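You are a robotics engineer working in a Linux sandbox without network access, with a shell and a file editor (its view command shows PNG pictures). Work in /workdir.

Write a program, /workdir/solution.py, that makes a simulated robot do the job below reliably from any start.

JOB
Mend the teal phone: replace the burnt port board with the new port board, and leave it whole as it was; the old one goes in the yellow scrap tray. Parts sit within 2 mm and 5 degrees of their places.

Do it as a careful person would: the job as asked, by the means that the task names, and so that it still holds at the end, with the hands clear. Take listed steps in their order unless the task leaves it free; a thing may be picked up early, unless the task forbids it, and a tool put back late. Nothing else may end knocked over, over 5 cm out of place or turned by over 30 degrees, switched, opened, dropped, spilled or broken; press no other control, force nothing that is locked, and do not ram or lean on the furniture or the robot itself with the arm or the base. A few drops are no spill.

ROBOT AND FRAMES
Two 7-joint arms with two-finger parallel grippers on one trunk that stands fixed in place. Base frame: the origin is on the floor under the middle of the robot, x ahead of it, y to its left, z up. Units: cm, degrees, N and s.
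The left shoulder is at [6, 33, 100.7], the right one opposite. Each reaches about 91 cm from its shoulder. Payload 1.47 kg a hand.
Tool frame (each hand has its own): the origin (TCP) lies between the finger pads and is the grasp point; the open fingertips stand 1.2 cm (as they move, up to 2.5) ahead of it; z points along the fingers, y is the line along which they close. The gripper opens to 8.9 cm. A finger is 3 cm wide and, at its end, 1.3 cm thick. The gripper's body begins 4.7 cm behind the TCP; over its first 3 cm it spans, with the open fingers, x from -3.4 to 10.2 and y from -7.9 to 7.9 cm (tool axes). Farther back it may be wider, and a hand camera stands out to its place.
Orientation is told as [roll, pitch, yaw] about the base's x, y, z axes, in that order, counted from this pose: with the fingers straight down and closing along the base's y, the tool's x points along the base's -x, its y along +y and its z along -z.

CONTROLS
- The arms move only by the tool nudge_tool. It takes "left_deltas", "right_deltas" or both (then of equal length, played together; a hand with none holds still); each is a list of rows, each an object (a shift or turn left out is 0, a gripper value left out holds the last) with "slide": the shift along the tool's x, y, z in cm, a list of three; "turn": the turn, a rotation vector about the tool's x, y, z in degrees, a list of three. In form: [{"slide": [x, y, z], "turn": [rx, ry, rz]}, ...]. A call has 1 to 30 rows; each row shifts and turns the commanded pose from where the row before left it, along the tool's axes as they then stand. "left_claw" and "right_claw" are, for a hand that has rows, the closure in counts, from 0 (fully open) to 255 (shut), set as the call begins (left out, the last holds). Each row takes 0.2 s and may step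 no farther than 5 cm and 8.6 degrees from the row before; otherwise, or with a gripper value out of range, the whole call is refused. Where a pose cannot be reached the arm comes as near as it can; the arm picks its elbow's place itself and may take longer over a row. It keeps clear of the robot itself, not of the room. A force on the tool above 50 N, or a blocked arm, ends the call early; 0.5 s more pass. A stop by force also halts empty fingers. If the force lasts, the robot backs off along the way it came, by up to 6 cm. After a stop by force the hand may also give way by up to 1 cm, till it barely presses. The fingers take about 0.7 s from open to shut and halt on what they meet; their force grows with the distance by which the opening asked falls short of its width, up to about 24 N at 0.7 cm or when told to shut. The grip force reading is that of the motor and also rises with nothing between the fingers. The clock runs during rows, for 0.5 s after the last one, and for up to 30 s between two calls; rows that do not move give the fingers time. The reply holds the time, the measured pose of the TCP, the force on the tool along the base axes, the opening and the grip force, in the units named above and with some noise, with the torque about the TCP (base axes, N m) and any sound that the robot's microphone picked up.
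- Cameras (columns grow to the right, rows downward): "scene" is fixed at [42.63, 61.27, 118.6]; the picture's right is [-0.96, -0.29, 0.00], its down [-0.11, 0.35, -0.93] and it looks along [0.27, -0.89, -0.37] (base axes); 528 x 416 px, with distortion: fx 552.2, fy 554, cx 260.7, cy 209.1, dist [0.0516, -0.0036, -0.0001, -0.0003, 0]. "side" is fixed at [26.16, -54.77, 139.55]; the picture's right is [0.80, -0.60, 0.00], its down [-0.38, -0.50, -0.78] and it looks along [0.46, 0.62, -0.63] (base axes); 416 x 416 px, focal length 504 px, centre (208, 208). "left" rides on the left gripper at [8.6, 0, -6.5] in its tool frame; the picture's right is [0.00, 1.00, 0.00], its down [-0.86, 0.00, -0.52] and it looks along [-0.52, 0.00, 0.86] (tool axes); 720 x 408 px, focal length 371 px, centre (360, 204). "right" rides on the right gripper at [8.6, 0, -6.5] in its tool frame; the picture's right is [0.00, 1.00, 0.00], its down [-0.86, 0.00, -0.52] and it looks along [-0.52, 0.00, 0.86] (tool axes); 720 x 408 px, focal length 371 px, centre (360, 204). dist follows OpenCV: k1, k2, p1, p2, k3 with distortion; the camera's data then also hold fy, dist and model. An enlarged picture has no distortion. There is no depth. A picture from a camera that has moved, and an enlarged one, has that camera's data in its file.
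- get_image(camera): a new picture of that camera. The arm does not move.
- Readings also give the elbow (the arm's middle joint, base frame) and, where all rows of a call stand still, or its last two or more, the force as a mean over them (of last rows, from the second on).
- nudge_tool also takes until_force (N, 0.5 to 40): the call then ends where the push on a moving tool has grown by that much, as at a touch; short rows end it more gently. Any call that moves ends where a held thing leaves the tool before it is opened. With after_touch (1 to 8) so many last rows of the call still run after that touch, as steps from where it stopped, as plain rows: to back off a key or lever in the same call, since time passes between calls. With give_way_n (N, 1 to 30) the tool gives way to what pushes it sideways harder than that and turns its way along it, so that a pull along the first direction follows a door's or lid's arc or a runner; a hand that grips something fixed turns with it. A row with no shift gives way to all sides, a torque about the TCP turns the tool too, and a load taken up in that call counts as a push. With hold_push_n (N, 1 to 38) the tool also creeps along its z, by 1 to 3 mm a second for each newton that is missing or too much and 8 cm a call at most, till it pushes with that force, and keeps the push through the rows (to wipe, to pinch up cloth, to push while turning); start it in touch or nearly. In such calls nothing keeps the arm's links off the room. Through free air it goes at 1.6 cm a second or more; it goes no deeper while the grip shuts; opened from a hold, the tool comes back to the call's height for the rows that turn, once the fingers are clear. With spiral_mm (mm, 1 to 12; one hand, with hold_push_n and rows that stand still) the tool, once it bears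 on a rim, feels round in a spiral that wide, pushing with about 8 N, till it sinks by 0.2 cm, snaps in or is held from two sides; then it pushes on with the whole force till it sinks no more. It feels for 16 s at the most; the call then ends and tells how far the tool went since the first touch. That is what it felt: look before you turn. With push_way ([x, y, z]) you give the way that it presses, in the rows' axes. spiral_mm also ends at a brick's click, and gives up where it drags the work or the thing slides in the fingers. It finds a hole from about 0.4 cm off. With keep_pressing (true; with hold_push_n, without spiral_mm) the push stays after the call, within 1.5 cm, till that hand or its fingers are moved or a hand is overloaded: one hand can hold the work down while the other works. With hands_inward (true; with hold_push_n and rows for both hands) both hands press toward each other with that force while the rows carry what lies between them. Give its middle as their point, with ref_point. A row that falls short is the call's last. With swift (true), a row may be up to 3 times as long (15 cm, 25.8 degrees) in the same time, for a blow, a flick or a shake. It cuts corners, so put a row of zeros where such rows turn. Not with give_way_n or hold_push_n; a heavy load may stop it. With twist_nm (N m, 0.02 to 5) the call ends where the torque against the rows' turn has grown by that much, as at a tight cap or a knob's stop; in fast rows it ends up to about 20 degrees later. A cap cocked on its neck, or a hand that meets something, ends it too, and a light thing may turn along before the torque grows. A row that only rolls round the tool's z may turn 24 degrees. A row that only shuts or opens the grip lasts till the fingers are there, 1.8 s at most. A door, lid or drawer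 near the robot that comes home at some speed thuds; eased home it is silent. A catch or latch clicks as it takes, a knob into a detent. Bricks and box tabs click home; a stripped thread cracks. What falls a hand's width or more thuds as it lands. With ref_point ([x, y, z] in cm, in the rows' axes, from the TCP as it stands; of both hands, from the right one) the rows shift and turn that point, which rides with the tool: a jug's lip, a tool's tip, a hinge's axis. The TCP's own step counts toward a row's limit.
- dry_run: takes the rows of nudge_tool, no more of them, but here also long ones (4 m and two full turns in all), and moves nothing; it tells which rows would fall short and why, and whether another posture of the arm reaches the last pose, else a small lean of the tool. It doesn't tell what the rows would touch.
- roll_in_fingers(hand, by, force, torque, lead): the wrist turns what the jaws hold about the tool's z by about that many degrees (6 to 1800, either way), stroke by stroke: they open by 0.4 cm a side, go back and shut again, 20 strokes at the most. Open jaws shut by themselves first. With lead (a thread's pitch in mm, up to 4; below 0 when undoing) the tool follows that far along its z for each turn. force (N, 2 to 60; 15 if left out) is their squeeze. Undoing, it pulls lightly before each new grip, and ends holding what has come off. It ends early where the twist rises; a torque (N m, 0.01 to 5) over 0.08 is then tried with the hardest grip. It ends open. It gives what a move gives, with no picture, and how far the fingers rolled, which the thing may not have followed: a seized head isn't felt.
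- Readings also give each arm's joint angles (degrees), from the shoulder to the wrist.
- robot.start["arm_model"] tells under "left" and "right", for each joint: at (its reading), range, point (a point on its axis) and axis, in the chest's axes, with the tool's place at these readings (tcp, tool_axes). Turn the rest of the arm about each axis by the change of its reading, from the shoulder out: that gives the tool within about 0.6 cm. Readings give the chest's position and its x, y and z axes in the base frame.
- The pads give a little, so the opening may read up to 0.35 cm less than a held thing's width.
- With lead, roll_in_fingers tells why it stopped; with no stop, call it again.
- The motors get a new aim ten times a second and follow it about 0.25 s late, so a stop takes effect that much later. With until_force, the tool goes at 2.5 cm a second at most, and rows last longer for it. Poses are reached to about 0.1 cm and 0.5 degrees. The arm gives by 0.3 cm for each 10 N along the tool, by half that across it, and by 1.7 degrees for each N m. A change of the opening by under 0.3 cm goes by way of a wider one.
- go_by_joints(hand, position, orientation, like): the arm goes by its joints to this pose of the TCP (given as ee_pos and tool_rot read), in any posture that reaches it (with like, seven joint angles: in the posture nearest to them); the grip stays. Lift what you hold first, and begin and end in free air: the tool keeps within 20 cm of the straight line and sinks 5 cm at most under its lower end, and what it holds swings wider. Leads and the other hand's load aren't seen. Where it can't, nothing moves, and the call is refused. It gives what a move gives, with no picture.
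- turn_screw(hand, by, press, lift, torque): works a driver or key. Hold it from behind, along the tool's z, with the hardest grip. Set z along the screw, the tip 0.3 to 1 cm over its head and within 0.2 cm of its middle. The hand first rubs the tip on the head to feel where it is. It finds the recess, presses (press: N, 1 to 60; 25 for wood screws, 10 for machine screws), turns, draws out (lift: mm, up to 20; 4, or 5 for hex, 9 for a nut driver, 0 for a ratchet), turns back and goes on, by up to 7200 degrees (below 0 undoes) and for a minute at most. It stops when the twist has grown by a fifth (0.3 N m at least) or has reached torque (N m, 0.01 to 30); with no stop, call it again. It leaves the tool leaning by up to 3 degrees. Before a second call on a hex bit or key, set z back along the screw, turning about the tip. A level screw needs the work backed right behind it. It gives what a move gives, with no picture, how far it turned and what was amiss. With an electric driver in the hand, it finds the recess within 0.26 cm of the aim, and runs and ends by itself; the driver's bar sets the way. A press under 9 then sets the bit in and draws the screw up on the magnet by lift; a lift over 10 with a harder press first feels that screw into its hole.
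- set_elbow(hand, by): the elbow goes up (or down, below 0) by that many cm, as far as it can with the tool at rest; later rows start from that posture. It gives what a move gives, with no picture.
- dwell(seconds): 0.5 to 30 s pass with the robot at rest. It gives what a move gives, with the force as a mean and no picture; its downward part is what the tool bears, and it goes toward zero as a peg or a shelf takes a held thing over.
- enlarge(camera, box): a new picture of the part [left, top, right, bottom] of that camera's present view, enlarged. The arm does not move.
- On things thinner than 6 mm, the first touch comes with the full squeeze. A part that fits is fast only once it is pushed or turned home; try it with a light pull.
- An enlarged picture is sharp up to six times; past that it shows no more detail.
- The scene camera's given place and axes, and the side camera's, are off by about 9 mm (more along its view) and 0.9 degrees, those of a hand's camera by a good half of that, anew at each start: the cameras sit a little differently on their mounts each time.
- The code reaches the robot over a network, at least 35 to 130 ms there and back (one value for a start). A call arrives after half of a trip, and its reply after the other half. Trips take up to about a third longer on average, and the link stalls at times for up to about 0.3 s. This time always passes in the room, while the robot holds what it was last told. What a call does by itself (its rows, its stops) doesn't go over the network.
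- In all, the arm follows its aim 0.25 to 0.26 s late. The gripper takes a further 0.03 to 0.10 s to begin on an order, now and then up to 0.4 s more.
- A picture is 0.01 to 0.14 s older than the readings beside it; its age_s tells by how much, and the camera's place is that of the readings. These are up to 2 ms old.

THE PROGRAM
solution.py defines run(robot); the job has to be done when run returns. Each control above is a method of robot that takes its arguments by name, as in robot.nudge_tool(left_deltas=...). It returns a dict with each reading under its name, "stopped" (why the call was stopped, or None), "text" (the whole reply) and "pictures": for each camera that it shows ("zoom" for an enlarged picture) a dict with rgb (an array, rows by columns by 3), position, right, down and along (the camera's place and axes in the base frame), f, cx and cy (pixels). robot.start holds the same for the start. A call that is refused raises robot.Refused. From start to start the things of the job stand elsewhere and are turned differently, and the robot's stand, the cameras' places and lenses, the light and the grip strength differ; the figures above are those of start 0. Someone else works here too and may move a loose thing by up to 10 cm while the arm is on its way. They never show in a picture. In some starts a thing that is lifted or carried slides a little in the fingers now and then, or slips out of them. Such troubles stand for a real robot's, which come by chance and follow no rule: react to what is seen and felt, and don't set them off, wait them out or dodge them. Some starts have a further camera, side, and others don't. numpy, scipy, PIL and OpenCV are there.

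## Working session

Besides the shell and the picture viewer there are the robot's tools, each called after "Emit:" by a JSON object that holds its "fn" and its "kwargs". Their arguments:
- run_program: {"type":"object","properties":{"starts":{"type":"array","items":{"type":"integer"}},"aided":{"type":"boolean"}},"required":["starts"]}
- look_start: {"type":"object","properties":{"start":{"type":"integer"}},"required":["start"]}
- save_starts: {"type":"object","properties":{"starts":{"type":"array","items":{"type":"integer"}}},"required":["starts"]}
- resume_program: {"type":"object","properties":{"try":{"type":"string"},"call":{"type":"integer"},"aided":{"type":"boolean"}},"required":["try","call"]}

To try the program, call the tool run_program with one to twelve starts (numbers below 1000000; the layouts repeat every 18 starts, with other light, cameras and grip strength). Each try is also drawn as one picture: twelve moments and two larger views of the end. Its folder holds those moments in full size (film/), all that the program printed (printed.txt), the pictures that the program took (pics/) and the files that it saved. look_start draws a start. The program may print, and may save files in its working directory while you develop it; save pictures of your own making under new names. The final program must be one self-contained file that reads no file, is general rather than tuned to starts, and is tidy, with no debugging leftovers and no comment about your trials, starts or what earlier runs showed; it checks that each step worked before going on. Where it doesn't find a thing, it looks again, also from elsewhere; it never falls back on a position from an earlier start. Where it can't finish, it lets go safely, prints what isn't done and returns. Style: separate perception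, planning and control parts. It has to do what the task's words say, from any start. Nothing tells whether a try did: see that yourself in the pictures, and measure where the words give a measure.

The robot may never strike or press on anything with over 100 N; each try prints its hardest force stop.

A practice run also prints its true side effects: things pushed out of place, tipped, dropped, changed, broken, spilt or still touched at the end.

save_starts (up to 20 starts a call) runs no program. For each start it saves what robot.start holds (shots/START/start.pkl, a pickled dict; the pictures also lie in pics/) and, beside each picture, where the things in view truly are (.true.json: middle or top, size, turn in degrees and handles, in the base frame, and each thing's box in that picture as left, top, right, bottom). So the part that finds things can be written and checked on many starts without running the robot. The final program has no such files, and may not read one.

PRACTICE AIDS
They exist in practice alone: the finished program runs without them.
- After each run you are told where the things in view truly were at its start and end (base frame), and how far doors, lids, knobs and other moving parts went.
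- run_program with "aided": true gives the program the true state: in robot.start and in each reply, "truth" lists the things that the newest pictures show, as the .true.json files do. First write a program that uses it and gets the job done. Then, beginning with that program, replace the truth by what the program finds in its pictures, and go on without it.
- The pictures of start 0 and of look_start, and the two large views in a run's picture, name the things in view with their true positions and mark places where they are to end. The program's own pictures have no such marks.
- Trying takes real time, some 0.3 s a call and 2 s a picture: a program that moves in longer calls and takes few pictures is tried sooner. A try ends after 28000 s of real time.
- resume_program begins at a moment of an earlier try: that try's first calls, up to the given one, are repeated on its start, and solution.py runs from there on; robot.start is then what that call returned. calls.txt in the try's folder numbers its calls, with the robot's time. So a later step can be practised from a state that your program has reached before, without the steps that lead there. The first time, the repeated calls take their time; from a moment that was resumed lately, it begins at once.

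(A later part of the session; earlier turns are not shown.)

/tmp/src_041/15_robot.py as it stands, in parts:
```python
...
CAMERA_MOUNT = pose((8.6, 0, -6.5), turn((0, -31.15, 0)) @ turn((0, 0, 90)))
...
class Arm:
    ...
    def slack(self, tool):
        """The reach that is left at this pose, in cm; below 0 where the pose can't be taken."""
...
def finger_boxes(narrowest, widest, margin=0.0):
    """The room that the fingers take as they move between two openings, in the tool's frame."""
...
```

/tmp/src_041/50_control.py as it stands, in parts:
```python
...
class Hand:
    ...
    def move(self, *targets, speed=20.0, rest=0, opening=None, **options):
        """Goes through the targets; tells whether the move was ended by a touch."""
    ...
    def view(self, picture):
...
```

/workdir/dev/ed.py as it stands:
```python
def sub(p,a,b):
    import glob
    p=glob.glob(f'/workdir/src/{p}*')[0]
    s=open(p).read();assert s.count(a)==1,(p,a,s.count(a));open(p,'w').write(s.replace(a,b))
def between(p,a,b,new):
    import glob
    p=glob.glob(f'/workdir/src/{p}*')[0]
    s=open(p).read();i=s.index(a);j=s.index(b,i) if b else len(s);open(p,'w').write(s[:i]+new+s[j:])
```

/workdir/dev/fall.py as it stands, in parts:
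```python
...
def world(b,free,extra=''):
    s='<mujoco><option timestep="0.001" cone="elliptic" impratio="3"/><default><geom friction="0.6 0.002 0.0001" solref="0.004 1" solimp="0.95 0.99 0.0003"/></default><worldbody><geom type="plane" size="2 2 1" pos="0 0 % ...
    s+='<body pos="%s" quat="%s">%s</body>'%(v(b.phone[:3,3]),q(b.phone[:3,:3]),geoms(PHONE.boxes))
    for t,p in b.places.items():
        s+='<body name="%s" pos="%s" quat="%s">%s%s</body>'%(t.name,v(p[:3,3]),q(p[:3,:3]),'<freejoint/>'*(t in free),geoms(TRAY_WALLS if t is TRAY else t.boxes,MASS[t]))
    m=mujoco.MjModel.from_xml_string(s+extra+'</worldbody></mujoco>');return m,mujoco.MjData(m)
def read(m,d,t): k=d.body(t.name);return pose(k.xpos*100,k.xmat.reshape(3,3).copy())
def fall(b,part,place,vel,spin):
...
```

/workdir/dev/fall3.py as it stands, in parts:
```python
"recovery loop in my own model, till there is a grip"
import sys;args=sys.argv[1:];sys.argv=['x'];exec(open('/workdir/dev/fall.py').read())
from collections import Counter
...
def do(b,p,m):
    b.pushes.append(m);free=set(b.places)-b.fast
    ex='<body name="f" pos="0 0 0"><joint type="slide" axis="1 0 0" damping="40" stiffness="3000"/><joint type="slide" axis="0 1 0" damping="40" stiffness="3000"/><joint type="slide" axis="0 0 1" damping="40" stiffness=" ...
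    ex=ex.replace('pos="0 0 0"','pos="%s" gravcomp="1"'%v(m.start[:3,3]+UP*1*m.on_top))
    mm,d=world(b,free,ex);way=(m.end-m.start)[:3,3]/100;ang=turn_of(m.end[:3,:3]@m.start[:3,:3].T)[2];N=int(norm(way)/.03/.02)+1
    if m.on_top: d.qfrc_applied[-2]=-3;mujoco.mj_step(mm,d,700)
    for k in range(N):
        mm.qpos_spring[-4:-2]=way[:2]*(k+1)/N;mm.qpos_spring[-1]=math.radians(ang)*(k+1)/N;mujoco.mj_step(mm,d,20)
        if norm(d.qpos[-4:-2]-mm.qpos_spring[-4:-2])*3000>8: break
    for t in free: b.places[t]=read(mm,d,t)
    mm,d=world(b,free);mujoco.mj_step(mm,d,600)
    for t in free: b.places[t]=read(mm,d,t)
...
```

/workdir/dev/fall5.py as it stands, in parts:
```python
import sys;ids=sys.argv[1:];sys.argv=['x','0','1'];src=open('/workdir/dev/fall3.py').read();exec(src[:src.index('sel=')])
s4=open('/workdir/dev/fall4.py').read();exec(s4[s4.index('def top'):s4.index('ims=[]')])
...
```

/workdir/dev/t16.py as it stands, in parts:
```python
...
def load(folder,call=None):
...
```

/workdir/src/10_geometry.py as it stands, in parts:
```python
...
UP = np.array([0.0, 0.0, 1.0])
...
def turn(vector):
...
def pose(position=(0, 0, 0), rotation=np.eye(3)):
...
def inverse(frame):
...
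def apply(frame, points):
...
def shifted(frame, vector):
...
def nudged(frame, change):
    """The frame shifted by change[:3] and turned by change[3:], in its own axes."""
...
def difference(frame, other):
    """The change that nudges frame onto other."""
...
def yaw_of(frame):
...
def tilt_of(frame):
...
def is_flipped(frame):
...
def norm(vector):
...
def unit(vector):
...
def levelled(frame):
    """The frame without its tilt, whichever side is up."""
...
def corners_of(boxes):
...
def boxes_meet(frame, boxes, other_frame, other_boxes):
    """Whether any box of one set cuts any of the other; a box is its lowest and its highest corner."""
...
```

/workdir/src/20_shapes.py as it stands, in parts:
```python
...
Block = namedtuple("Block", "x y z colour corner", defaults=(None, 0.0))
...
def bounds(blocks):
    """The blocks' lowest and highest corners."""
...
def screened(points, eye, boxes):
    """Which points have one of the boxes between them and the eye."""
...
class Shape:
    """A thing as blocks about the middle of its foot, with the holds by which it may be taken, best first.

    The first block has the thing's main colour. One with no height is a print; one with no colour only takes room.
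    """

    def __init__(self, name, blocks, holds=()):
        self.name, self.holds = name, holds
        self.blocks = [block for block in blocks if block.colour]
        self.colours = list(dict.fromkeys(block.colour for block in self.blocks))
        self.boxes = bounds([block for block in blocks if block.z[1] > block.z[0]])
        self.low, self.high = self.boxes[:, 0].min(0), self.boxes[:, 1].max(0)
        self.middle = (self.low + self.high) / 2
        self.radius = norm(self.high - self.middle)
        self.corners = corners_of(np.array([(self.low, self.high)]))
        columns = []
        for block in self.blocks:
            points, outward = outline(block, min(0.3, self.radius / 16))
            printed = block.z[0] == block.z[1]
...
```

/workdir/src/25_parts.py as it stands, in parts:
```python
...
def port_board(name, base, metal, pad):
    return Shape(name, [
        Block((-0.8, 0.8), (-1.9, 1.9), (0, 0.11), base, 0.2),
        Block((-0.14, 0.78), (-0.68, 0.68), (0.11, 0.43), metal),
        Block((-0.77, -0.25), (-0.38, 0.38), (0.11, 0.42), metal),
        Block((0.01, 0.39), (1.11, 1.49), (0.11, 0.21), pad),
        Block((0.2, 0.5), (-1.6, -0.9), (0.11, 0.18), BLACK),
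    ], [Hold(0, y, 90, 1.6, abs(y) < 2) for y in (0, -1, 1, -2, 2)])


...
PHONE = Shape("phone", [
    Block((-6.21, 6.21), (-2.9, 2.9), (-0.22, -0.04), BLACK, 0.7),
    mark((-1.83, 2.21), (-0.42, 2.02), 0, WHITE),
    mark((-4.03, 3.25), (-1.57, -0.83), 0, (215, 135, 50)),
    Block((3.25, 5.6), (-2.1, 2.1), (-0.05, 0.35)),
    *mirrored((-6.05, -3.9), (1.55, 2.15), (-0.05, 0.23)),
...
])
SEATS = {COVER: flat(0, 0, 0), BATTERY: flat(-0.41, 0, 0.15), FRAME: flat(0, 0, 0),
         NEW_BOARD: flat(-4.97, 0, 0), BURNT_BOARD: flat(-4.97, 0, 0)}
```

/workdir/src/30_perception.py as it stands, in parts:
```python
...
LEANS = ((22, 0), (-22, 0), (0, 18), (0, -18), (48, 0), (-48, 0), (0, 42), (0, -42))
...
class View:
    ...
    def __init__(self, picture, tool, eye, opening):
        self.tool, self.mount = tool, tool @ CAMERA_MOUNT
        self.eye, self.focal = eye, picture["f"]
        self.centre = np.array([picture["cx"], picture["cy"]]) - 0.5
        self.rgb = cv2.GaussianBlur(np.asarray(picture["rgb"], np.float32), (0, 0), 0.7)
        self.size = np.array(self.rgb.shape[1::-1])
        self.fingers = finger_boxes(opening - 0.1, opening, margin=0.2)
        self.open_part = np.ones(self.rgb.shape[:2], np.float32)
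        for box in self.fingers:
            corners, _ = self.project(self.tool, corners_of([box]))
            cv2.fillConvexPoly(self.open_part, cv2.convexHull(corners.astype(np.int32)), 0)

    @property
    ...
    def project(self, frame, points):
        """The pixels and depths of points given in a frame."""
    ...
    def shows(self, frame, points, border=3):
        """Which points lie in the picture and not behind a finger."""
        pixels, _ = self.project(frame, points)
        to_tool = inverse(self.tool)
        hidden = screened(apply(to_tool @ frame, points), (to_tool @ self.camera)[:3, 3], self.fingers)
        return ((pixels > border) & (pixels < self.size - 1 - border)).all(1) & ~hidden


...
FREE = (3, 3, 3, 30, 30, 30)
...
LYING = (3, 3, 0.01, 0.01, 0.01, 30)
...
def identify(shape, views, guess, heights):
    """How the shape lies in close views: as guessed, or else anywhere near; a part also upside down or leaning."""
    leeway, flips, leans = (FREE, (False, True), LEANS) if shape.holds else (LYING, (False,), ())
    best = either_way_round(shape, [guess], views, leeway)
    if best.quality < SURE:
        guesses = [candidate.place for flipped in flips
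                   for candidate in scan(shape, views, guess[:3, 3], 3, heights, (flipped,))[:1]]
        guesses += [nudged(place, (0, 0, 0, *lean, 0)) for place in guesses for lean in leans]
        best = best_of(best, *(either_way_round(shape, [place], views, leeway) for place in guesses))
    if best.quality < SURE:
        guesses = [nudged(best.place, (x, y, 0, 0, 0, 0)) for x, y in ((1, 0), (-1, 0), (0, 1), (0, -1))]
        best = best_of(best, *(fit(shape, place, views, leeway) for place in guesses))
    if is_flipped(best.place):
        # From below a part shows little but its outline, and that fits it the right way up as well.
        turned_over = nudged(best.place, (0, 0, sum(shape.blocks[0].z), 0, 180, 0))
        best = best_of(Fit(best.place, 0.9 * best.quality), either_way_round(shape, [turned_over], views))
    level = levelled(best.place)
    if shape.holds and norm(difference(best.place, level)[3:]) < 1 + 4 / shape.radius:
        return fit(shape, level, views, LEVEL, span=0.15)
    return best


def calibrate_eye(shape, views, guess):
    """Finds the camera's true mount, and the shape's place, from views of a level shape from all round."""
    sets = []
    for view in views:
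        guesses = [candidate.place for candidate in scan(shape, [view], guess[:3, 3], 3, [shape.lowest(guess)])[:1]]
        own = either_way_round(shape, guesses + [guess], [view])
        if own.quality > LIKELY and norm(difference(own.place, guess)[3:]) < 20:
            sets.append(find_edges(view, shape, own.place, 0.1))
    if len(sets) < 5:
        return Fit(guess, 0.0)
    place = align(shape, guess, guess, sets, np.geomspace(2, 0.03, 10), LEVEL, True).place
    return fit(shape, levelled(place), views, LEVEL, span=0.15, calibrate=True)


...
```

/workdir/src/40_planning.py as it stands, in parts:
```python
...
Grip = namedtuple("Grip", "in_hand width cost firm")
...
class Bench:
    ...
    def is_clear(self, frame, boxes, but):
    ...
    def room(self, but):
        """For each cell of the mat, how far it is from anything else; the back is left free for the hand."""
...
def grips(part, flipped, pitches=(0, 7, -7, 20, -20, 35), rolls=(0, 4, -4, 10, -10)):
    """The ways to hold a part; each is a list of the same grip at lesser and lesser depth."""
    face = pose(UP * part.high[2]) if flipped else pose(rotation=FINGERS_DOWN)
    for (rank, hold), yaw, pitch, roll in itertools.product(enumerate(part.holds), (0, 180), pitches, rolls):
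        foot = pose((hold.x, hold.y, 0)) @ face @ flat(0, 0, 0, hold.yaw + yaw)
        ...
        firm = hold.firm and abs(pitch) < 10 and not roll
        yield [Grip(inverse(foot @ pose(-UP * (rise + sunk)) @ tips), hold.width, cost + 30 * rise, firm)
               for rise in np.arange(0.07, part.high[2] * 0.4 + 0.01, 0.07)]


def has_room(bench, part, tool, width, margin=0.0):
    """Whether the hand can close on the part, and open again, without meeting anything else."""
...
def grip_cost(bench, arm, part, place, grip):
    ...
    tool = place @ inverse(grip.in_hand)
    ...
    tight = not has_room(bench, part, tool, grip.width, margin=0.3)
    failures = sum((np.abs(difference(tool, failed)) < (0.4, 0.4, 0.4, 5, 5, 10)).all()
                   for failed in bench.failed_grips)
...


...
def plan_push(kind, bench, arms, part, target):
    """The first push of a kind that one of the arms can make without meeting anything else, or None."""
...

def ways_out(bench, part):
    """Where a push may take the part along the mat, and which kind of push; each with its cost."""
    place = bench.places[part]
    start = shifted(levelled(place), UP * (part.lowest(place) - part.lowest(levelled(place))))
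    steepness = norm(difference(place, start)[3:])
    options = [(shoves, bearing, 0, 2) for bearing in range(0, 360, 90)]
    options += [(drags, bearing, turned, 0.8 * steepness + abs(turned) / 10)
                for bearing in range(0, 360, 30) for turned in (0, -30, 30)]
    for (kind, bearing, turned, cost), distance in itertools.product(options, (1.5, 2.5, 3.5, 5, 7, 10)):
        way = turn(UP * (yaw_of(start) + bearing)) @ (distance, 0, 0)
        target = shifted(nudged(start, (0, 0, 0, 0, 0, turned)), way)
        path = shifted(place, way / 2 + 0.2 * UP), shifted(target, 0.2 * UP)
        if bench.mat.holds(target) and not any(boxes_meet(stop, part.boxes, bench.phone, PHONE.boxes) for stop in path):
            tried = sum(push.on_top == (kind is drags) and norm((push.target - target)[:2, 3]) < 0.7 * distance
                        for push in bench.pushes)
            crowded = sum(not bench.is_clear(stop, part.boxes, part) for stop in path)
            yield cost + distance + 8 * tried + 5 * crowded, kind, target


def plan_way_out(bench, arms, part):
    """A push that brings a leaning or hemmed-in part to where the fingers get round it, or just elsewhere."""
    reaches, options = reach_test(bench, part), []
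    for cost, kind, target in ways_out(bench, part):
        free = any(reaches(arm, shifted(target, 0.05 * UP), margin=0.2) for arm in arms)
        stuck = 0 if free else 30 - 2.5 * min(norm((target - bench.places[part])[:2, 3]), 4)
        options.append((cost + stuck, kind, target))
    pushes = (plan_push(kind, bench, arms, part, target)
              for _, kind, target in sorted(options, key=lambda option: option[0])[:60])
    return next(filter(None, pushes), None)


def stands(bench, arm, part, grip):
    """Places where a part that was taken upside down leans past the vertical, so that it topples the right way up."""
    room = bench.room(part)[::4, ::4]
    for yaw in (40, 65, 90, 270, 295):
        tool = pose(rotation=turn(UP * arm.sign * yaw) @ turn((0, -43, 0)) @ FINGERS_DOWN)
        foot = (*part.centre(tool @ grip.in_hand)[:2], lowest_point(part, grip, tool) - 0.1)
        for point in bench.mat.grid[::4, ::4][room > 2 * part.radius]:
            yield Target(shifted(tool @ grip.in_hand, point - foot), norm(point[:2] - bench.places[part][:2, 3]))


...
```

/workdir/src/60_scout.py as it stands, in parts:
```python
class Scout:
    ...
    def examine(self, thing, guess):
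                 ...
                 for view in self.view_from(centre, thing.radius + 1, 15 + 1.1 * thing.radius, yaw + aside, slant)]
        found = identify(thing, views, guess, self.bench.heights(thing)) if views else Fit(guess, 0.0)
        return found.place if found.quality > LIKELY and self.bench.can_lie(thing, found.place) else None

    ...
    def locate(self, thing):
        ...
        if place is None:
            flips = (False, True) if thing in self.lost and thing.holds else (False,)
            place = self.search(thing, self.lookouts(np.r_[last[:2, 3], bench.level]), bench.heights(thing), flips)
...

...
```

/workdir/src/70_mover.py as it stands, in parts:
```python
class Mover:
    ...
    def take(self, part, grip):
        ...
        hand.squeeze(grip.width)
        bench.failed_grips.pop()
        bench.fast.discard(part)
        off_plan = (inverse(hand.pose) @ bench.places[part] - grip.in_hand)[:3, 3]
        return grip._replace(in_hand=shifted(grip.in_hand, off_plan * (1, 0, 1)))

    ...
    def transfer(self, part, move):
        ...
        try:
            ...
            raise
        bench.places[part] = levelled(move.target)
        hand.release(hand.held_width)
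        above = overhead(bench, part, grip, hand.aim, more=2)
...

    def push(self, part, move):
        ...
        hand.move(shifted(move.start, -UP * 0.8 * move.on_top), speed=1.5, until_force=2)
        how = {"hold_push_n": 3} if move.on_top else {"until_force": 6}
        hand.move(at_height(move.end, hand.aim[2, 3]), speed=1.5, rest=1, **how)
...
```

```bash
cd /workdir; cat > /tmp/e.py <<'E'
import sys;sys.path.insert(0,'/workdir/dev')
from ed import *
sub('40','''        yield [Grip(inverse(foot @ pose(-UP * (rise + sunk)) @ tips), hold.width, cost + 30 * rise, firm)
               for rise in np.arange(0.07, part.high[2] * 0.4 + 0.01, 0.07)]
''','''        highest = min(0.4 * part.high[2], 0.6 * part.high[2] - hold.width / 2 * abs(math.sin(math.radians(roll))))
        if highest > 0.07:
            yield [Grip(inverse(foot @ pose(-UP * (rise + sunk)) @ tips), hold.width, cost + 30 * rise, firm)
                   for rise in np.arange(0.07, highest + 0.01, 0.07)]
''')
sub('40','(0.4, 0.4, 0.4, 5, 5, 10)','(0.8, 0.8, 0.8, 6, 6, 15)')
between('40','def ways_out(','def stands(','''def ways_out(bench, part):
    """Where a push may take the part along the mat, and which kind of push; each with its cost."""
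    def misses_phone(place):
        return not boxes_meet(shifted(place, 0.2 * UP), part.boxes, bench.phone, PHONE.boxes)

    place = bench.places[part]
    level = shifted(levelled(place), UP * (part.lowest(place) - part.lowest(levelled(place))))
    slippery = part.radius + 1.5 * norm(difference(place, level)[3:])
    options = [(shoves, bearing, 0, 5 * (bearing % 90 > 0)) for bearing in range(0, 360, 45)]
    options += [(drags, bearing, turned, min(slippery, 20) + abs(turned) / 10)
                for bearing in range(0, 360, 30) for turned in (0, -30, 30)]
    for (kind, bearing, turned, cost), distance in itertools.product(options, (1.5, 2.5, 3.5, 5, 7, 10)):
        way = turn(UP * (yaw_of(level) + bearing)) @ (distance, 0, 0)
        ends = (shifted(nudged(start, (0, 0, 0, 0, 0, turned)), way) for start in (level, place))
        halfway, target = shifted(place, way / 2), next(filter(misses_phone, ends), None)
        if target is not None and misses_phone(halfway) and bench.mat.holds(target):
            tried = sum(push.on_top == (kind is drags) and norm((push.target - target)[:2, 3]) < 0.7 * distance
                        for push in bench.pushes)
            crowded = sum(not bench.is_clear(shifted(stop, 0.2 * UP), part.boxes, part) for stop in (halfway, target))
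            yield cost + distance + 8 * tried + 5 * crowded, kind, target


def plan_way_out(bench, arms, part):
    """A push that brings a leaning or hemmed-in part to where the fingers get round it, or else just elsewhere."""
    place = bench.places[part]
    holds = [depths[-1] for depths in grips(part, is_flipped(place), [0], [0])]
    best, lowest = None, math.inf
    for cost, kind, target in sorted(ways_out(bench, part), key=lambda way: way[0])[:150]:
        if cost < lowest:
            tools = ((target @ inverse(grip.in_hand), grip.width) for grip in holds)
            if not any(max(arm.slack(tool) for arm in arms) > 1.5 and has_room(bench, part, tool, width, margin=0.3)
                       for tool, width in tools):
                cost += 24 - 2.5 * min(norm((target - place)[:2, 3]), 4)
            if cost < lowest and (push := plan_push(kind, bench, arms, part, target)):
                best, lowest = push, cost
    return best


''')
sub('70','''        bench.failed_grips.pop()
''','')
sub('70','''        bench.places[part] = levelled(move.target)
''','''        bench.failed_grips.pop()
        bench.places[part] = levelled(move.target)
''')
sub('70','{"hold_push_n": 3} if','{"hold_push_n": 1 + part.radius} if')
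# occlusion, flips
sub('30','''        self.fingers = finger_boxes(opening - 0.1, opening, margin=0.2)
        self.open_part = np.ones(self.rgb.shape[:2], np.float32)
        for box in self.fingers:
            corners, _ = self.project(self.tool, corners_of([box]))
''','''        fingers = finger_boxes(opening - 0.1, opening, margin=0.2)
        self.screens = [(tool, fingers)]
        self.open_part = np.ones(self.rgb.shape[:2], np.float32)
        for box in fingers:
            corners, _ = self.project(tool, corners_of([box]))
''')
sub('30','self.tool, self.mount = tool, tool @ CAMERA_MOUNT\n        self.eye, self.focal = eye, picture["f"]','self.mount, self.eye, self.focal = tool @ CAMERA_MOUNT, eye, picture["f"]')
sub('30','''        """Which points lie in the picture and not behind a finger."""
        pixels, _ = self.project(frame, points)
        to_tool = inverse(self.tool)
        hidden = screened(apply(to_tool @ frame, points), (to_tool @ self.camera)[:3, 3], self.fingers)
        return ((pixels > border) & (pixels < self.size - 1 - border)).all(1) & ~hidden
''','''        """Which points lie in the picture and not behind a finger or another known thing."""
        pixels, _ = self.project(frame, points)
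        shown = ((pixels > border) & (pixels < self.size - 1 - border)).all(1)
        for place, boxes in self.screens:
            shown &= ~screened(apply(inverse(place) @ frame, points), (inverse(place) @ self.camera)[:3, 3], boxes)
        return shown
''')
sub('30','''    """How the shape lies in close views: as guessed, or else anywhere near; a part also upside down or leaning."""
    leeway, flips, leans = (FREE, (False, True), LEANS) if shape.holds else (LYING, (False,), ())
''','''    """How the shape lies in close views: as guessed, or else anywhere near and any way that it can lie."""
    leeway, leans = (FREE, LEANS) if shape.holds else (LYING, ())
''')
sub('30','for flipped in flips\n                   for candidate','for flipped in shape.flips\n                   for candidate')
sub('20','''    The first block has the thing's main colour. One with no height is a print; one with no colour only takes room.
    """

    def __init__(self, name, blocks, holds=()):
        self.name, self.holds = name, holds
''','''    The first block has the thing's main colour. One with no height is a print; one with no colour only takes room.
    A thing that tumbles is small enough to land upside down.
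    """

    def __init__(self, name, blocks, holds=(), tumbles=False):
        self.name, self.holds = name, holds
        self.flips = (False, True) if tumbles else (False,)
''')
sub('25','for y in (0, -1, 1, -2, 2)])','for y in (0, -1, 1, -2, 2)], tumbles=True)')
sub('60','flips = (False, True) if thing in self.lost and thing.holds else (False,)','flips = thing.flips if thing in self.lost else (False,)')
sub('60','''        found = identify(thing, views, guess, self.bench''','''        for view in views:
            view.screens.append((self.bench.phone, PHONE_BODY))
        found = identify(thing, views, guess, self.bench''')
sub('25','''SEATS = {''','''PHONE_BODY = bounds([Block((-6.1, 6.1), (-2.9, 2.9), (-0.8, -0.15))])
SEATS = {''')
for f in ('fall.py','fall3.py'):
    s=open('/workdir/dev/'+f).read().replace('friction="0.6 ','friction="0.5 ').replace('friction="1.1"','friction="0.53"').replace('d.qfrc_applied[-2]=-3','d.qfrc_applied[-2]=-1-p.radius');open('/workdir/dev/'+f,'w').write(s)
E
python3 /tmp/e.py; python3 dev/fall.py make; (timeout 500 python3 dev/fall3.py 0 2 > /tmp/a.txt 2>&1 & timeout 500 python3 dev/fall3.py 1 2 > /tmp/b.txt 2>&1; wait); cat /tmp/a.txt /tmp/b.txt | cut -c1-300
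```

```text
588
cover 144 [73  5 20 21 17  8  0  0]
battery 144 [55 20 21 26 17  5  0  0]
frame 144 [38 26 48 24  8  0  0  0]
new board 84 [45  8 10  4  6  6  3  2]
burnt board 72 [35 10  3  6 10  5  0  3]
16 0 new board t180 [ 7.5  4.7 -1.7] D7>6.1/t180 c(57,18)t0 seat ok
148 4 new board t60 [ 9.5 -0.9 -0.7] S6>1.7/t163 D4>0.1/t163 D4>1.2/t94 S2>0.9/t0 seat ok
178 5 burnt board t180 [ 6.3  5.7 -1.7] c(73,-10)t180 ok
244 7 new board t48 [ 8.6  3.1 -1.6] S3>0.8/t0 NONE FAIL
290 8 cover t48 [-0.6  3.1  0. ] S7>5.9/t180 S3>2.5/t180 S2>1.5/t180 S2>1.5/t180 S2>1.5/t180 S2>1.5/t180 S2>1.5/t180 S2>1.5/t180 S2>1.5/t180 S2>1.5/t180 FAIL
520 15 cover t43 [-0.1  3.4 -0.2] S7>2.1/t22 S4>3.5/t0 D3>2.2/t0 c(67,7)t0 seat ok
522 15 cover t30 [ 0.3  4.9 -0.7] S5>0.6/t22 S4>3.5/t0 D2>2.2/t0 c(67,7)t0 seat ok
572 17 new board t94 [11.8 -1.1 -1.3] S6>5.0/t94 S2>0.9/t0 seat ok
[((False, 2), 1), ((False, 10), 1), ((True, 0), 33), ((True, 1), 178), ((True, 2), 64), ((True, 3), 12), ((True, 4), 2), ((True, 5), 3)] 389.8023352622986 13.105165243148804
45 1 burnt board t151 [ 5.9  4.9 -1.1] c(64,-7)t180 ok
113 3 new board t61 [17.5 -4.8 -1.1] S2>0.5/t98 S3>2.4/t178 S2>1.5/t180 D2>1.1/t180 D2>1.3/t180 D2>1.3/t180 S2>1.5/t180 S2>1.5/t180 D1>1.3/t180 S2>1.5/t180 FAIL
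209 6 burnt board t180 [ 4.2  5.4 -1.7] c(75,-12)t180 ok
247 7 new board t180 [10.5  3.1 -1.7] NONE FAIL
341 10 new board t8 [12.2  0.5 -1.9] D2>0.3/t0 NONE FAIL
377 11 new board t5 [ 8.1  2.6 -1.3] D3>1.4/t94 S6>5.0/t94 S2>1.5/t94 S2>1.1/t94 S2>1.1/t94 S2>1.1/t94 S2>1.1/t94 S2>1.1/t94 S2>1.1/t94 S2>1.1/t94 FAIL
421 12 cover t33 [-0.8  4.4 -0.6] S5>1.1/t22 S10>0.0/t22 S4>3.5/t0 D2>2.2/t0 c(67,-3)t0 seat ok
523 15 cover t49 [-0.1  3.1  0. ] S7>5.8/t180 S3>2.5/t180 S2>1.5/t180 S2>1.5/t180 S2>1.5/t180 S2>1.5/t180 S2>1.4/t180 S2>1.5/t180 S2>1.5/t180 S2>1.5/t180 FAIL
[((False, 1), 1), ((False, 2), 1), ((False, 10), 3), ((True, 0), 26), ((True, 1), 188), ((True, 2), 56), ((True, 3), 10), ((True, 4), 8), ((True, 6), 1)] 470.7724361419678 19.77428650856018
```

```bash
cd /workdir; cat > /tmp/e.py <<'E'
import sys;sys.path.insert(0,'/workdir/dev')
from ed import *
sub('40','''            yield cost + distance + 8 * tried + 5 * crowded, kind, target
''','''            may_topple = unit(way) @ place[:3, 2] > 0.4 and 40 < tilt_of(place) < 80
            yield cost + distance + 8 * tried + 5 * crowded + 30 * may_topple, kind, target
''')
E
python3 /tmp/e.py; cat > /tmp/ids.py <<'E'
import sys;sys.argv=['x'];exec(open('/workdir/dev/fall.py').read())
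C=pickle.load(open('/workdir/dev/falls.pkl','rb'))
print(*[i for i,c in enumerate(C) if 38<tilt_of(c[5][c[2]])<85 and c[2] in('cover','frame','new board')])
E
ids=($(python3 /tmp/ids.py)); n=$((${#ids[@]}/2)); (python3 dev/fall3.py 0 1 ${ids[@]:0:n} > /tmp/a.txt & python3 dev/fall3.py 0 1 ${ids[@]:n} > /tmp/b.txt; wait); cat /tmp/a.txt /tmp/b.txt | cut -c1-200
```

```text
34 1 cover t39 [ 0.2  3.7 -0.3] S7>1.8/t22 S4>1.0/t0 ok
35 1 cover t44 [-0.1  3.4 -0.2] S4>3.8/t30 S4>0.6/t22 S5>0.5/t0 ok
64 2 cover t40 [ 0.1  3.6 -0.3] S4>3.7/t29 S4>0.5/t22 S5>0.4/t0 ok
80 2 new board t49 [10.4 -0.3 -0.6] seat ok
113 3 new board t61 [17.5 -4.8 -1.1] S3>1.5/t0 c(62,-7)t0 seat ok
148 4 new board t60 [ 9.5 -0.9 -0.7] S6>2.5/t0 D5>4.5/t0 seat ok
149 4 new board t59 [ 9.6 -1.  -1. ] D10>1.7/t0 c(62,8)t0 seat ok
214 6 new board t39 [ 7.3 -3.3 -0.9] c(63,7)t0 seat ok
244 7 new board t48 [ 8.6  3.1 -1.6] D3>0.7/t0 NONE FAIL
262 8 cover t38 [-0.3  3.8 -0.4] S7>1.7/t22 S4>3.5/t0 ok
290 8 cover t48 [-0.6  3.1  0. ] S4>3.8/t31 S4>0.8/t22 S5>0.5/t0 D2>2.2/t0 c(67,-3)t0 seat ok
[((False, 2), 1), ((True, 1), 1), ((True, 2), 3), ((True, 3), 5), ((True, 6), 1)] 69.5270004272461 16.179959297180176
345 10 new board t39 [ 3.  -4.  -0.9] seat ok
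423 12 cover t43 [-0.4  3.4 -0.2] S4>3.8/t30 S4>0.6/t22 S5>0.6/t0 D3>2.2/t0 c(67,-3)t0 seat ok
476 14 new board t49 [11.1  0.7 -1.5] S3>1.3/t0 seat ok
495 15 cover t49 [0.  3.1 0. ] S4>3.8/t31 S4>0.8/t22 S5>0.3/t0 ok
510 15 new board t41 [11.8 -2.  -1.3] S6>5.1/t178 D2>1.3/t180 D1>1.4/t180 D1>1.4/t180 S2>0.7/t180 S2>1.5/t180 D1>1.3/t180 D2>1.3/t180 S2>1.5/t180 S2>1.5/t180 FAIL
520 15 cover t43 [-0.1  3.4 -0.2] S4>3.8/t30 S4>0.6/t22 S5>0.5/t0 S4>3.5/t0 seat ok
523 15 cover t49 [-0.1  3.1  0. ] S4>3.8/t31 S4>0.8/t22 S5>0.5/t0 D2>2.2/t0 c(67,7)t0 seat ok
552 16 cover t40 [-4.3  3.6 -0.3] S4>3.7/t30 S5>0.6/t22 S4>3.5/t0 D2>2.2/t0 c(72,8)t0 seat ok
553 16 cover t40 [-4.5  3.7 -0.3] S5>1.9/t22 S4>3.5/t0 D3>3.1/t0 seat ok
555 16 cover t38 [-4.   3.8 -0.4] S5>1.7/t22 S4>3.5/t0 D4>3.1/t0 seat ok
575 17 new board t43 [ 8.1 -1.9 -0.7] c(56,10)t0 seat ok
[((False, 10), 1), ((True, 1), 1), ((True, 2), 2), ((True, 3), 1), ((True, 4), 2), ((True, 5), 1), ((True, 6), 3)] 162.98139548301697 12.26824402809143
```

```bash
cd /workdir && ls && wc -l src/*.py && cat dev/full.sh && cat dev/sum.sh dev/l.sh
```

```text
dev
log.txt
pics
runs
shots
solution.py
src
start0
tools_sum.py
  124 src/10_geometry.py
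   61 src/15_robot.py
  111 src/20_shapes.py
   69 src/25_parts.py
  261 src/30_perception.py
  395 src/40_planning.py
  178 src/50_control.py
  124 src/60_scout.py
  116 src/70_mover.py
   82 src/90_job.py
 1521 total
#!/bin/bash
# the whole program with the development log, plus stdin if given "-"
cd /workdir
cat src/*.py dev/log.py $1 > solution.py
#!/bin/bash
# short summary of runs
for p in "$@"; do for r in /workdir/runs/$p*; do echo "== $(basename $r): $(grep -E '^.{12,22} +\. .*heard' $r/log.txt | sed 's/.*heard: //' | tr '\n' ' ')"; grep -E 'SETBACK|DONE.*InSeat|END' $r/log.txt | sed -E 's/ c[0-9]+ p[0-9]+//; s/advance DONE //; s/InSeat //; s/\([0-9.]+s\)//; s/ +/ /g' | cut -c1-130; done; done
#!/bin/bash
# l.sh run from to [all]
awk -v a=$2 -v b=$3 '$1>=a && $1<=b' /workdir/runs/$1*/log.txt | { [ -z "$4" ] && grep -v '    \. ' || cat; } | sed -E 's/eye \[[^]]*\]//; s/\([0-9.]+s\)//; s/ +/ /g; s/new board //' | cut -c1-175
```

```bash
cd /workdir && cat src/10_geometry.py src/15_robot.py src/20_shapes.py src/25_parts.py
```

```text
import contextlib
import itertools
import math
import re
from collections import namedtuple

import cv2
import numpy as np
from scipy import ndimage
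from scipy.spatial.transform import Rotation

# ======================================================================
# Geometry: poses are 4 x 4 matrices, in cm and degrees
# ======================================================================

UP = np.array([0.0, 0.0, 1.0])
FINGERS_DOWN = np.diag([-1.0, 1.0, -1.0])


def turn(vector):
    return Rotation.from_rotvec(vector, degrees=True).as_matrix()


def turn_of(rotation):
    return Rotation.from_matrix(rotation).as_rotvec(degrees=True)


def pose(position=(0, 0, 0), rotation=np.eye(3)):
    result = np.eye(4)
    result[:3, :3], result[:3, 3] = rotation, position
    return result


def flat(x, y, z, yaw=0.0):
    return pose((x, y, z), turn(UP * yaw))


def inverse(frame):
    return pose(-frame[:3, :3].T @ frame[:3, 3], frame[:3, :3].T)


def apply(frame, points):
    return np.asarray(points, float) @ frame[:3, :3].T + frame[:3, 3]


def shifted(frame, vector):
    return pose(frame[:3, 3] + vector, frame[:3, :3])


def at_height(frame, z):
    return pose((*frame[:2, 3], z), frame[:3, :3])


def nudged(frame, change):
    """The frame shifted by change[:3] and turned by change[3:], in its own axes."""
    return frame @ pose(change[:3], turn(change[3:]))


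def difference(frame, other):
    """The change that nudges frame onto other."""
    between = inverse(frame) @ other
    return np.r_[between[:3, 3], turn_of(between[:3, :3])]


def yaw_of(frame):
    return math.degrees(math.atan2(frame[1, 0], frame[0, 0]))


def tilt_of(frame):
    return math.degrees(math.acos(np.clip(frame[2, 2], -1, 1)))


def is_flipped(frame):
    return bool(frame[2, 2] < 0)


def norm(vector):
    return float(np.linalg.norm(vector))


def unit(vector):
    return np.asarray(vector, float) / max(norm(vector), 1e-9)


def swing(start, end):
    """The shortest rotation vector that takes one direction to another."""
    axis = np.cross(start, end)
    return unit(axis) * math.degrees(math.atan2(norm(axis), np.dot(start, end)))


def tool_rotation(yaw, lean=(0, 0, 0)):
    """Fingers down, turned by yaw about the vertical, then leant by a level rotation vector."""
    return turn(lean) @ turn(UP * yaw) @ FINGERS_DOWN


def yaw_and_lean(tool):
    lean = swing(-UP, tool[:3, 2])
    return yaw_of(turn(-lean) @ tool[:3, :3] @ FINGERS_DOWN), lean


def upright(tool):
    return pose(tool[:3, 3], tool_rotation(yaw_and_lean(tool)[0]))


def levelled(frame):
    """The frame without its tilt, whichever side is up."""
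    up = frame[:3, 2] * np.sign(frame[2, 2])
    return pose(frame[:3, 3], turn(swing(up, UP)) @ frame[:3, :3])


def corners_of(boxes):
    return np.array([corner for box in boxes for corner in itertools.product(*box.T)])


def boxes_meet(frame, boxes, other_frame, other_boxes):
    """Whether any box of one set cuts any of the other; a box is its lowest and its highest corner."""
    first, second = frame[:3, :3].T, other_frame[:3, :3].T
    axes = np.r_[first, second, np.cross(first[:, None], second).reshape(9, 3)]
    (middle, half), (other_middle, other_half) = (
        (apply(place, corners.mean(1)) @ axes.T, np.ptp(corners, axis=1) / 2 @ np.abs(axes @ place[:3, :3]).T)
        for place, corners in ((frame, boxes), (other_frame, other_boxes)))
    return bool((np.abs(middle[:, None] - other_middle) <= half[:, None] + other_half + 1e-9).all(2).any())


# ======================================================================
# The robot's build
# ======================================================================

CAMERA_MOUNT = pose((8.6, 0, -6.5), turn((0, -31.15, 0)) @ turn((0, 0, 90)))
CLEAR_SIGHT = (22, 0)
OPENINGS = (0, 1.9, 3.67, 4.68, 5.8, 6.47, 7.5, 8.9)
TIP_REACHES = (2.45, 2.51, 2.45, 2.34, 2.15, 1.99, 1.75, 1.24)
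CLAW_COUNTS = (255, 200, 150, 120, 90, 70, 40, 0)
WIDE_OPEN = OPENINGS[-1]
FINGER_HALF_WIDTH, FINGER_THICKNESS = 1.45, 1.3
GRIPPER_BODY = np.array([[(-3.6, -8.1, -7.7), (10.4, 8.1, -4.5)], [(-5.5, -8.1, -25.0), (11.5, 8.1, -7.7)]])

# Poses in free air for the left hand, mirrored for the right: x, y, z and yaw, and the joint angles to be near.
READY = (52, 20, 100, 90), (45, 20, -25, 110, 10, 65, -75)
PARKED = (34, 42, 103, 90), (5, -10, -10, 120, 0, 70, -90)


def tip_reach(opening):
    """How far the fingertips stand ahead of the TCP."""
    return float(np.interp(opening, OPENINGS, TIP_REACHES))


class Arm:
    """Which tool poses one arm can take."""

    def __init__(self, start, side):
        model = start["arm_model"][side]
        points = np.array(model["point"])
        wrist = np.array(model["tool_axes"]) @ (points[5] - model["tcp"])
        self.side = side
        self.sign = 1 if side == "left" else -1
        self.shoulder = start["chest position"] + points[0] @ np.array(start["chest axes"])
        self.length = norm(points[3] - points[0]) + norm(points[5] - points[3])
        self.wrist_back, self.wrist_aside = -wrist[2], norm(wrist[:2])

    def wound(self, yaw):
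        """The yaw counted the way the last joint gets there."""
        return self.sign * ((self.sign * yaw + 15) % 360 - 15)

    def slack(self, tool):
        """The reach that is left at this pose, in cm; below 0 where the pose can't be taken."""
        near_other_hand = norm(tool[:2, 3] * (1, -self.sign) - PARKED[0][:2]) < 28
        if near_other_hand or not 25 <= self.sign * self.wound(yaw_and_lean(tool)[0]) <= 305:
            return -99.0
        x, y, z = apply(inverse(tool), self.shoulder)
        return self.length - 0.3 - math.hypot(math.hypot(x, y) - self.wrist_aside, z + self.wrist_back)

    def slack_at(self, point):
        return self.slack(pose(point, tool_rotation(180)))


def finger_boxes(narrowest, widest, margin=0.0):
    """The room that the fingers take as they move between two openings, in the tool's frame."""
    inner, outer, tip = narrowest / 2, widest / 2 + FINGER_THICKNESS + margin, tip_reach(narrowest)
    half = FINGER_HALF_WIDTH + margin
    boxes = np.array([[(-half, inner, tip - 1.6), (half, outer, tip)],
                      [(-half, inner, -5.0), (half, outer + 1.1, tip - 1.6)]])
    return np.r_[boxes, np.sort(boxes * (1, -1, 1), axis=1)]


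# ======================================================================
# What the things look like
# ======================================================================

Block = namedtuple("Block", "x y z colour corner", defaults=(None, 0.0))
Hold = namedtuple("Hold", "x y yaw width firm", defaults=(True,))


def shade(rgb):
    """Colour as two tints and a brightness, on a scale where light changes it little."""
    red, green, blue = np.moveaxis(np.log(np.asarray(rgb, np.float32) + 20), -1, 0)
    return np.stack([1.1 * (red - green), 0.9 * (blue - green), 0.18 * (red + green + blue)], -1)


def unlikeness(shades, model):
    """How far shades are from a model's shade; gloss may wash out nearly half of its tint."""
    tint = model[..., :2]
    share = np.clip((shades[..., :2] * tint).sum(-1) / (np.square(tint).sum(-1) + 1e-6), 0.6, 1.1)
    return np.hypot(np.linalg.norm(shades[..., :2] - share[..., None] * tint, axis=-1), shades[..., 2] - model[..., 2])


def outline(block, spacing):
    """Points round a block, clear of its corners, each with its outward direction."""
    points, outward = [], []
    for across, along in ((0, 1), (1, 0)):
        low, high = block[along]
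        clear = max(block.corner, 0.15 * min(high - low, 0.8))
        count = max(1, round((high - low - 2 * clear) / spacing))
        for place in low + clear + (high - low - 2 * clear) * (np.arange(count) + 0.5) / count:
            for edge, sign in zip(block[across], (-1, 1)):
                points.append(np.eye(3)[across] * edge + np.eye(3)[along] * place)
                outward.append(np.eye(3)[across] * sign)
    return np.array(points), np.array(outward)


def bounds(blocks):
    """The blocks' lowest and highest corners."""
    return np.array([block[:3] for block in blocks], float).transpose(0, 2, 1)


def screened(points, eye, boxes):
    """Which points have one of the boxes between them and the eye."""
    way = (eye - points)[:, None] + 1e-9
    low, high = (boxes[:, 0] - points[:, None]) / way, (boxes[:, 1] - points[:, None]) / way
    return (np.maximum(np.minimum(low, high).max(2), 0) < np.maximum(low, high).min(2)).any(1)


class Shape:
    """A thing as blocks about the middle of its foot, with the holds by which it may be taken, best first.

    The first block has the thing's main colour. One with no height is a print; one with no colour only takes room.
    A thing that tumbles is small enough to land upside down.
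    """

    def __init__(self, name, blocks, holds=(), tumbles=False):
        self.name, self.holds = name, holds
        self.flips = (False, True) if tumbles else (False,)
        self.blocks = [block for block in blocks if block.colour]
        self.colours = list(dict.fromkeys(block.colour for block in self.blocks))
        self.boxes = bounds([block for block in blocks if block.z[1] > block.z[0]])
        self.low, self.high = self.boxes[:, 0].min(0), self.boxes[:, 1].max(0)
        self.middle = (self.low + self.high) / 2
        self.radius = norm(self.high - self.middle)
        self.corners = corners_of(np.array([(self.low, self.high)]))
        columns = []
        for block in self.blocks:
            points, outward = outline(block, min(0.3, self.radius / 16))
            printed = block.z[0] == block.z[1]
            for height, face in ((block.z[1], 1), (block.z[0], -1))[:1 if printed else 2]:
                columns += [(point + UP * height, way, face, printed, shade(block.colour), len(points) ** -0.5)
                            for point, way in zip(points, outward)]
        self.points, self.outward, self.face, self.printed, self.shades, self.weights = map(np.array, zip(*columns))

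    def side_up(self, flipped):
        """The thing's frame as it lies on a level surface at the origin."""
        return pose(UP * self.high[2], FINGERS_DOWN * (-1, -1, 1)) if flipped else np.eye(4)

    def centre(self, place):
        return apply(place, self.middle)

    def lowest(self, place):
        return apply(place, self.corners)[:, 2].min()

    def edges_seen_from(self, eye):
        """The edge points that show as a print's border or a block's silhouette."""
        to_eye = eye - self.points
        face_shows = to_eye[:, 2] * self.face > 0
        side_shows = (to_eye * self.outward).sum(1) > 0
        shows = np.where(self.printed, face_shows, face_shows != side_shows)
        just_outside = self.points + 0.02 * self.outward + 0.02 * UP * np.sign(to_eye[:, 2:])
        return np.flatnonzero(shows & ~screened(just_outside, eye, self.boxes))

    def stencil(self, cell, flipped):
        """The view from above as weights, a layer for each colour.

        The first layer sums to one inside the outline, and counts against its colour in a ring round it.
        The other layers together sum to less than one, the more the larger their colours show.
        """
        steps = np.arange(-(count := math.ceil(self.radius / cell) + 3), count + 1) * cell
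        x, y = np.meshgrid(steps, -steps if flipped else steps)
        layers = np.zeros((*x.shape, len(self.colours)), np.float32)
        for block in sorted(self.blocks, key=lambda block: -block.z[0] if flipped else block.z[1]):
            inside = (block.x[0] < x) & (x < block.x[1]) & (block.y[0] < y) & (y < block.y[1])
            layers[inside] = np.eye(len(self.colours))[self.colours.index(block.colour)]
        covered = layers.any(2)
        ring = ndimage.binary_dilation(covered, iterations=3) & ~ndimage.binary_dilation(covered)
        layers[..., 0] = layers[..., 0] / layers[..., 0].sum() - 2 * ring / ring.sum()
        layers[..., 1:] /= math.sqrt(layers[..., 1:].sum() * covered.sum()) + 1
        return layers


def mark(x, y, z, colour):
    return Block(x, y, (z, z), colour)


def mirrored(x, y, z):
    """A colourless block and its mirror image across the x axis."""
    return [Block(x, y, z), Block(x, (-y[1], -y[0]), z)]


def port_board(name, base, metal, pad):
    return Shape(name, [
        Block((-0.8, 0.8), (-1.9, 1.9), (0, 0.11), base, 0.2),
        Block((-0.14, 0.78), (-0.68, 0.68), (0.11, 0.43), metal),
        Block((-0.77, -0.25), (-0.38, 0.38), (0.11, 0.42), metal),
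        Block((0.01, 0.39), (1.11, 1.49), (0.11, 0.21), pad),
        Block((0.2, 0.5), (-1.6, -0.9), (0.11, 0.18), BLACK),
    ], [Hold(0, y, 90, 1.6, abs(y) < 2) for y in (0, -1, 1, -2, 2)], tumbles=True)


TEAL, BLACK, CREAM, WHITE = (45, 145, 135), (42, 42, 40), (225, 215, 180), (215, 212, 208)
GREY, ORANGE, COPPER, YELLOW = (92, 95, 93), (218, 145, 48), (228, 155, 85), (205, 158, 25)

COVER = Shape("cover", [
    Block((-6.19, 6.19), (-2.89, 2.89), (0, 0.8), TEAL, 0.7),
    mark((4.0, 5.49), (0.32, 2.1), 0.87, BLACK),
], [Hold(x, 0, 0, 5.8, abs(x) < 5) for x in (0, -2, 2, -4, 4, -5.5, 5.5)])
BATTERY = Shape("battery", [
    mark((-1.97, 2.75), (-2.2, 2.2), 0.52, ORANGE),
    mark((-2.95, -1.97), (-2.19, 2.19), 0.52, CREAM),
    Block((-2.95, 2.95), (-2.2, 2.2), (0, 0.5)),
], [Hold(x, 0, 0, 4.4) for x in (0, -1.5, 1.5)] + [Hold(0, y, 90, 5.9) for y in (0, -1, 1)])
FRAME = Shape("frame", [
    Block((-5.97, -3.48), (-2.61, 2.61), (0, 0.59), GREY, 0.5),
    Block((2.61, 5.97), (-2.61, 2.61), (0, 0.59), GREY, 0.5),
    Block((-3.48, 2.61), (-2.34, 2.34), (0.05, 0.13), GREY, 1.2),
    mark((-5.42, -4.02), (-1.9, -0.1), 0.635, CREAM),
    mark((-5.26, -4.18), (-1.73, -0.26), 0.635, BLACK),
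    mark((3.77, 5.49), (-2.0, 0.21), 0.635, COPPER),
    *mirrored((-3.4, -2.4), (2.25, 2.45), (0, 0.4)), *mirrored((1.6, 2.6), (2.25, 2.45), (0, 0.4)),
], [Hold(x, 0, 0, 5.22, abs(x) < 5) for x in (4.3, -4.7, 5.6, -5.6)])
NEW_BOARD = port_board("new board", (48, 95, 148), (215, 210, 200), (225, 190, 80))
BURNT_BOARD = port_board("burnt board", (62, 48, 40), (95, 80, 58), (150, 115, 45))
REST = Shape("board rest", [Block((-1.7, 1.7), (-2.9, 2.9), (0, 0.3), WHITE),
                            *mirrored((-0.45, 0.45), (0.75, 1.6), (0, 1.2))])
TRAY = Shape("scrap tray", [Block((-5, 5), (-4, 4), (0, 1.75), YELLOW, 0.8)])
TRAY_WALLS = bounds([*mirrored((-5, 5), (3.7, 4), (0, 1.8)), Block((-5, 5), (-4, 4), (0, 0.4)),
                     Block((-5, -4.7), (-4, 4), (0, 1.8)), Block((4.7, 5), (-4, 4), (0, 1.8))])
TRAY_FLOOR = 0.4

# The opened phone in its holder, in the frame of the cover as it sits on the phone.
PHONE_HEIGHT = 2.15
PHONE = Shape("phone", [
    Block((-6.21, 6.21), (-2.9, 2.9), (-0.22, -0.04), BLACK, 0.7),
    mark((-1.83, 2.21), (-0.42, 2.02), 0, WHITE),
    mark((-4.03, 3.25), (-1.57, -0.83), 0, (215, 135, 50)),
    Block((3.25, 5.6), (-2.1, 2.1), (-0.05, 0.35)),
    *mirrored((-6.05, -3.9), (1.55, 2.15), (-0.05, 0.23)),
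    Block((-5.9, 5.9), (-2.6, 2.6), (-0.2, -0.01)),
    Block((-6.25, 6.25), (-2.9, 2.9), (-1.4, -0.15)),
    Block((-7.5, 7.5), (-1.9, 1.9), (-1.4, -0.15)),
    Block((-8.45, 8.45), (-2.95, 2.95), (-2.2, -1.35)),
    Block((-10.35, 10.35), (-1.15, 1.15), (-2.2, -1.2)),
    Block((7.5, 10.0), (-0.6, 0.6), (-1.4, -0.2)),
])
PHONE_BODY = bounds([Block((-6.1, 6.1), (-2.9, 2.9), (-0.8, -0.15))])
SEATS = {COVER: flat(0, 0, 0), BATTERY: flat(-0.41, 0, 0.15), FRAME: flat(0, 0, 0),
         NEW_BOARD: flat(-4.97, 0, 0), BURNT_BOARD: flat(-4.97, 0, 0)}
```

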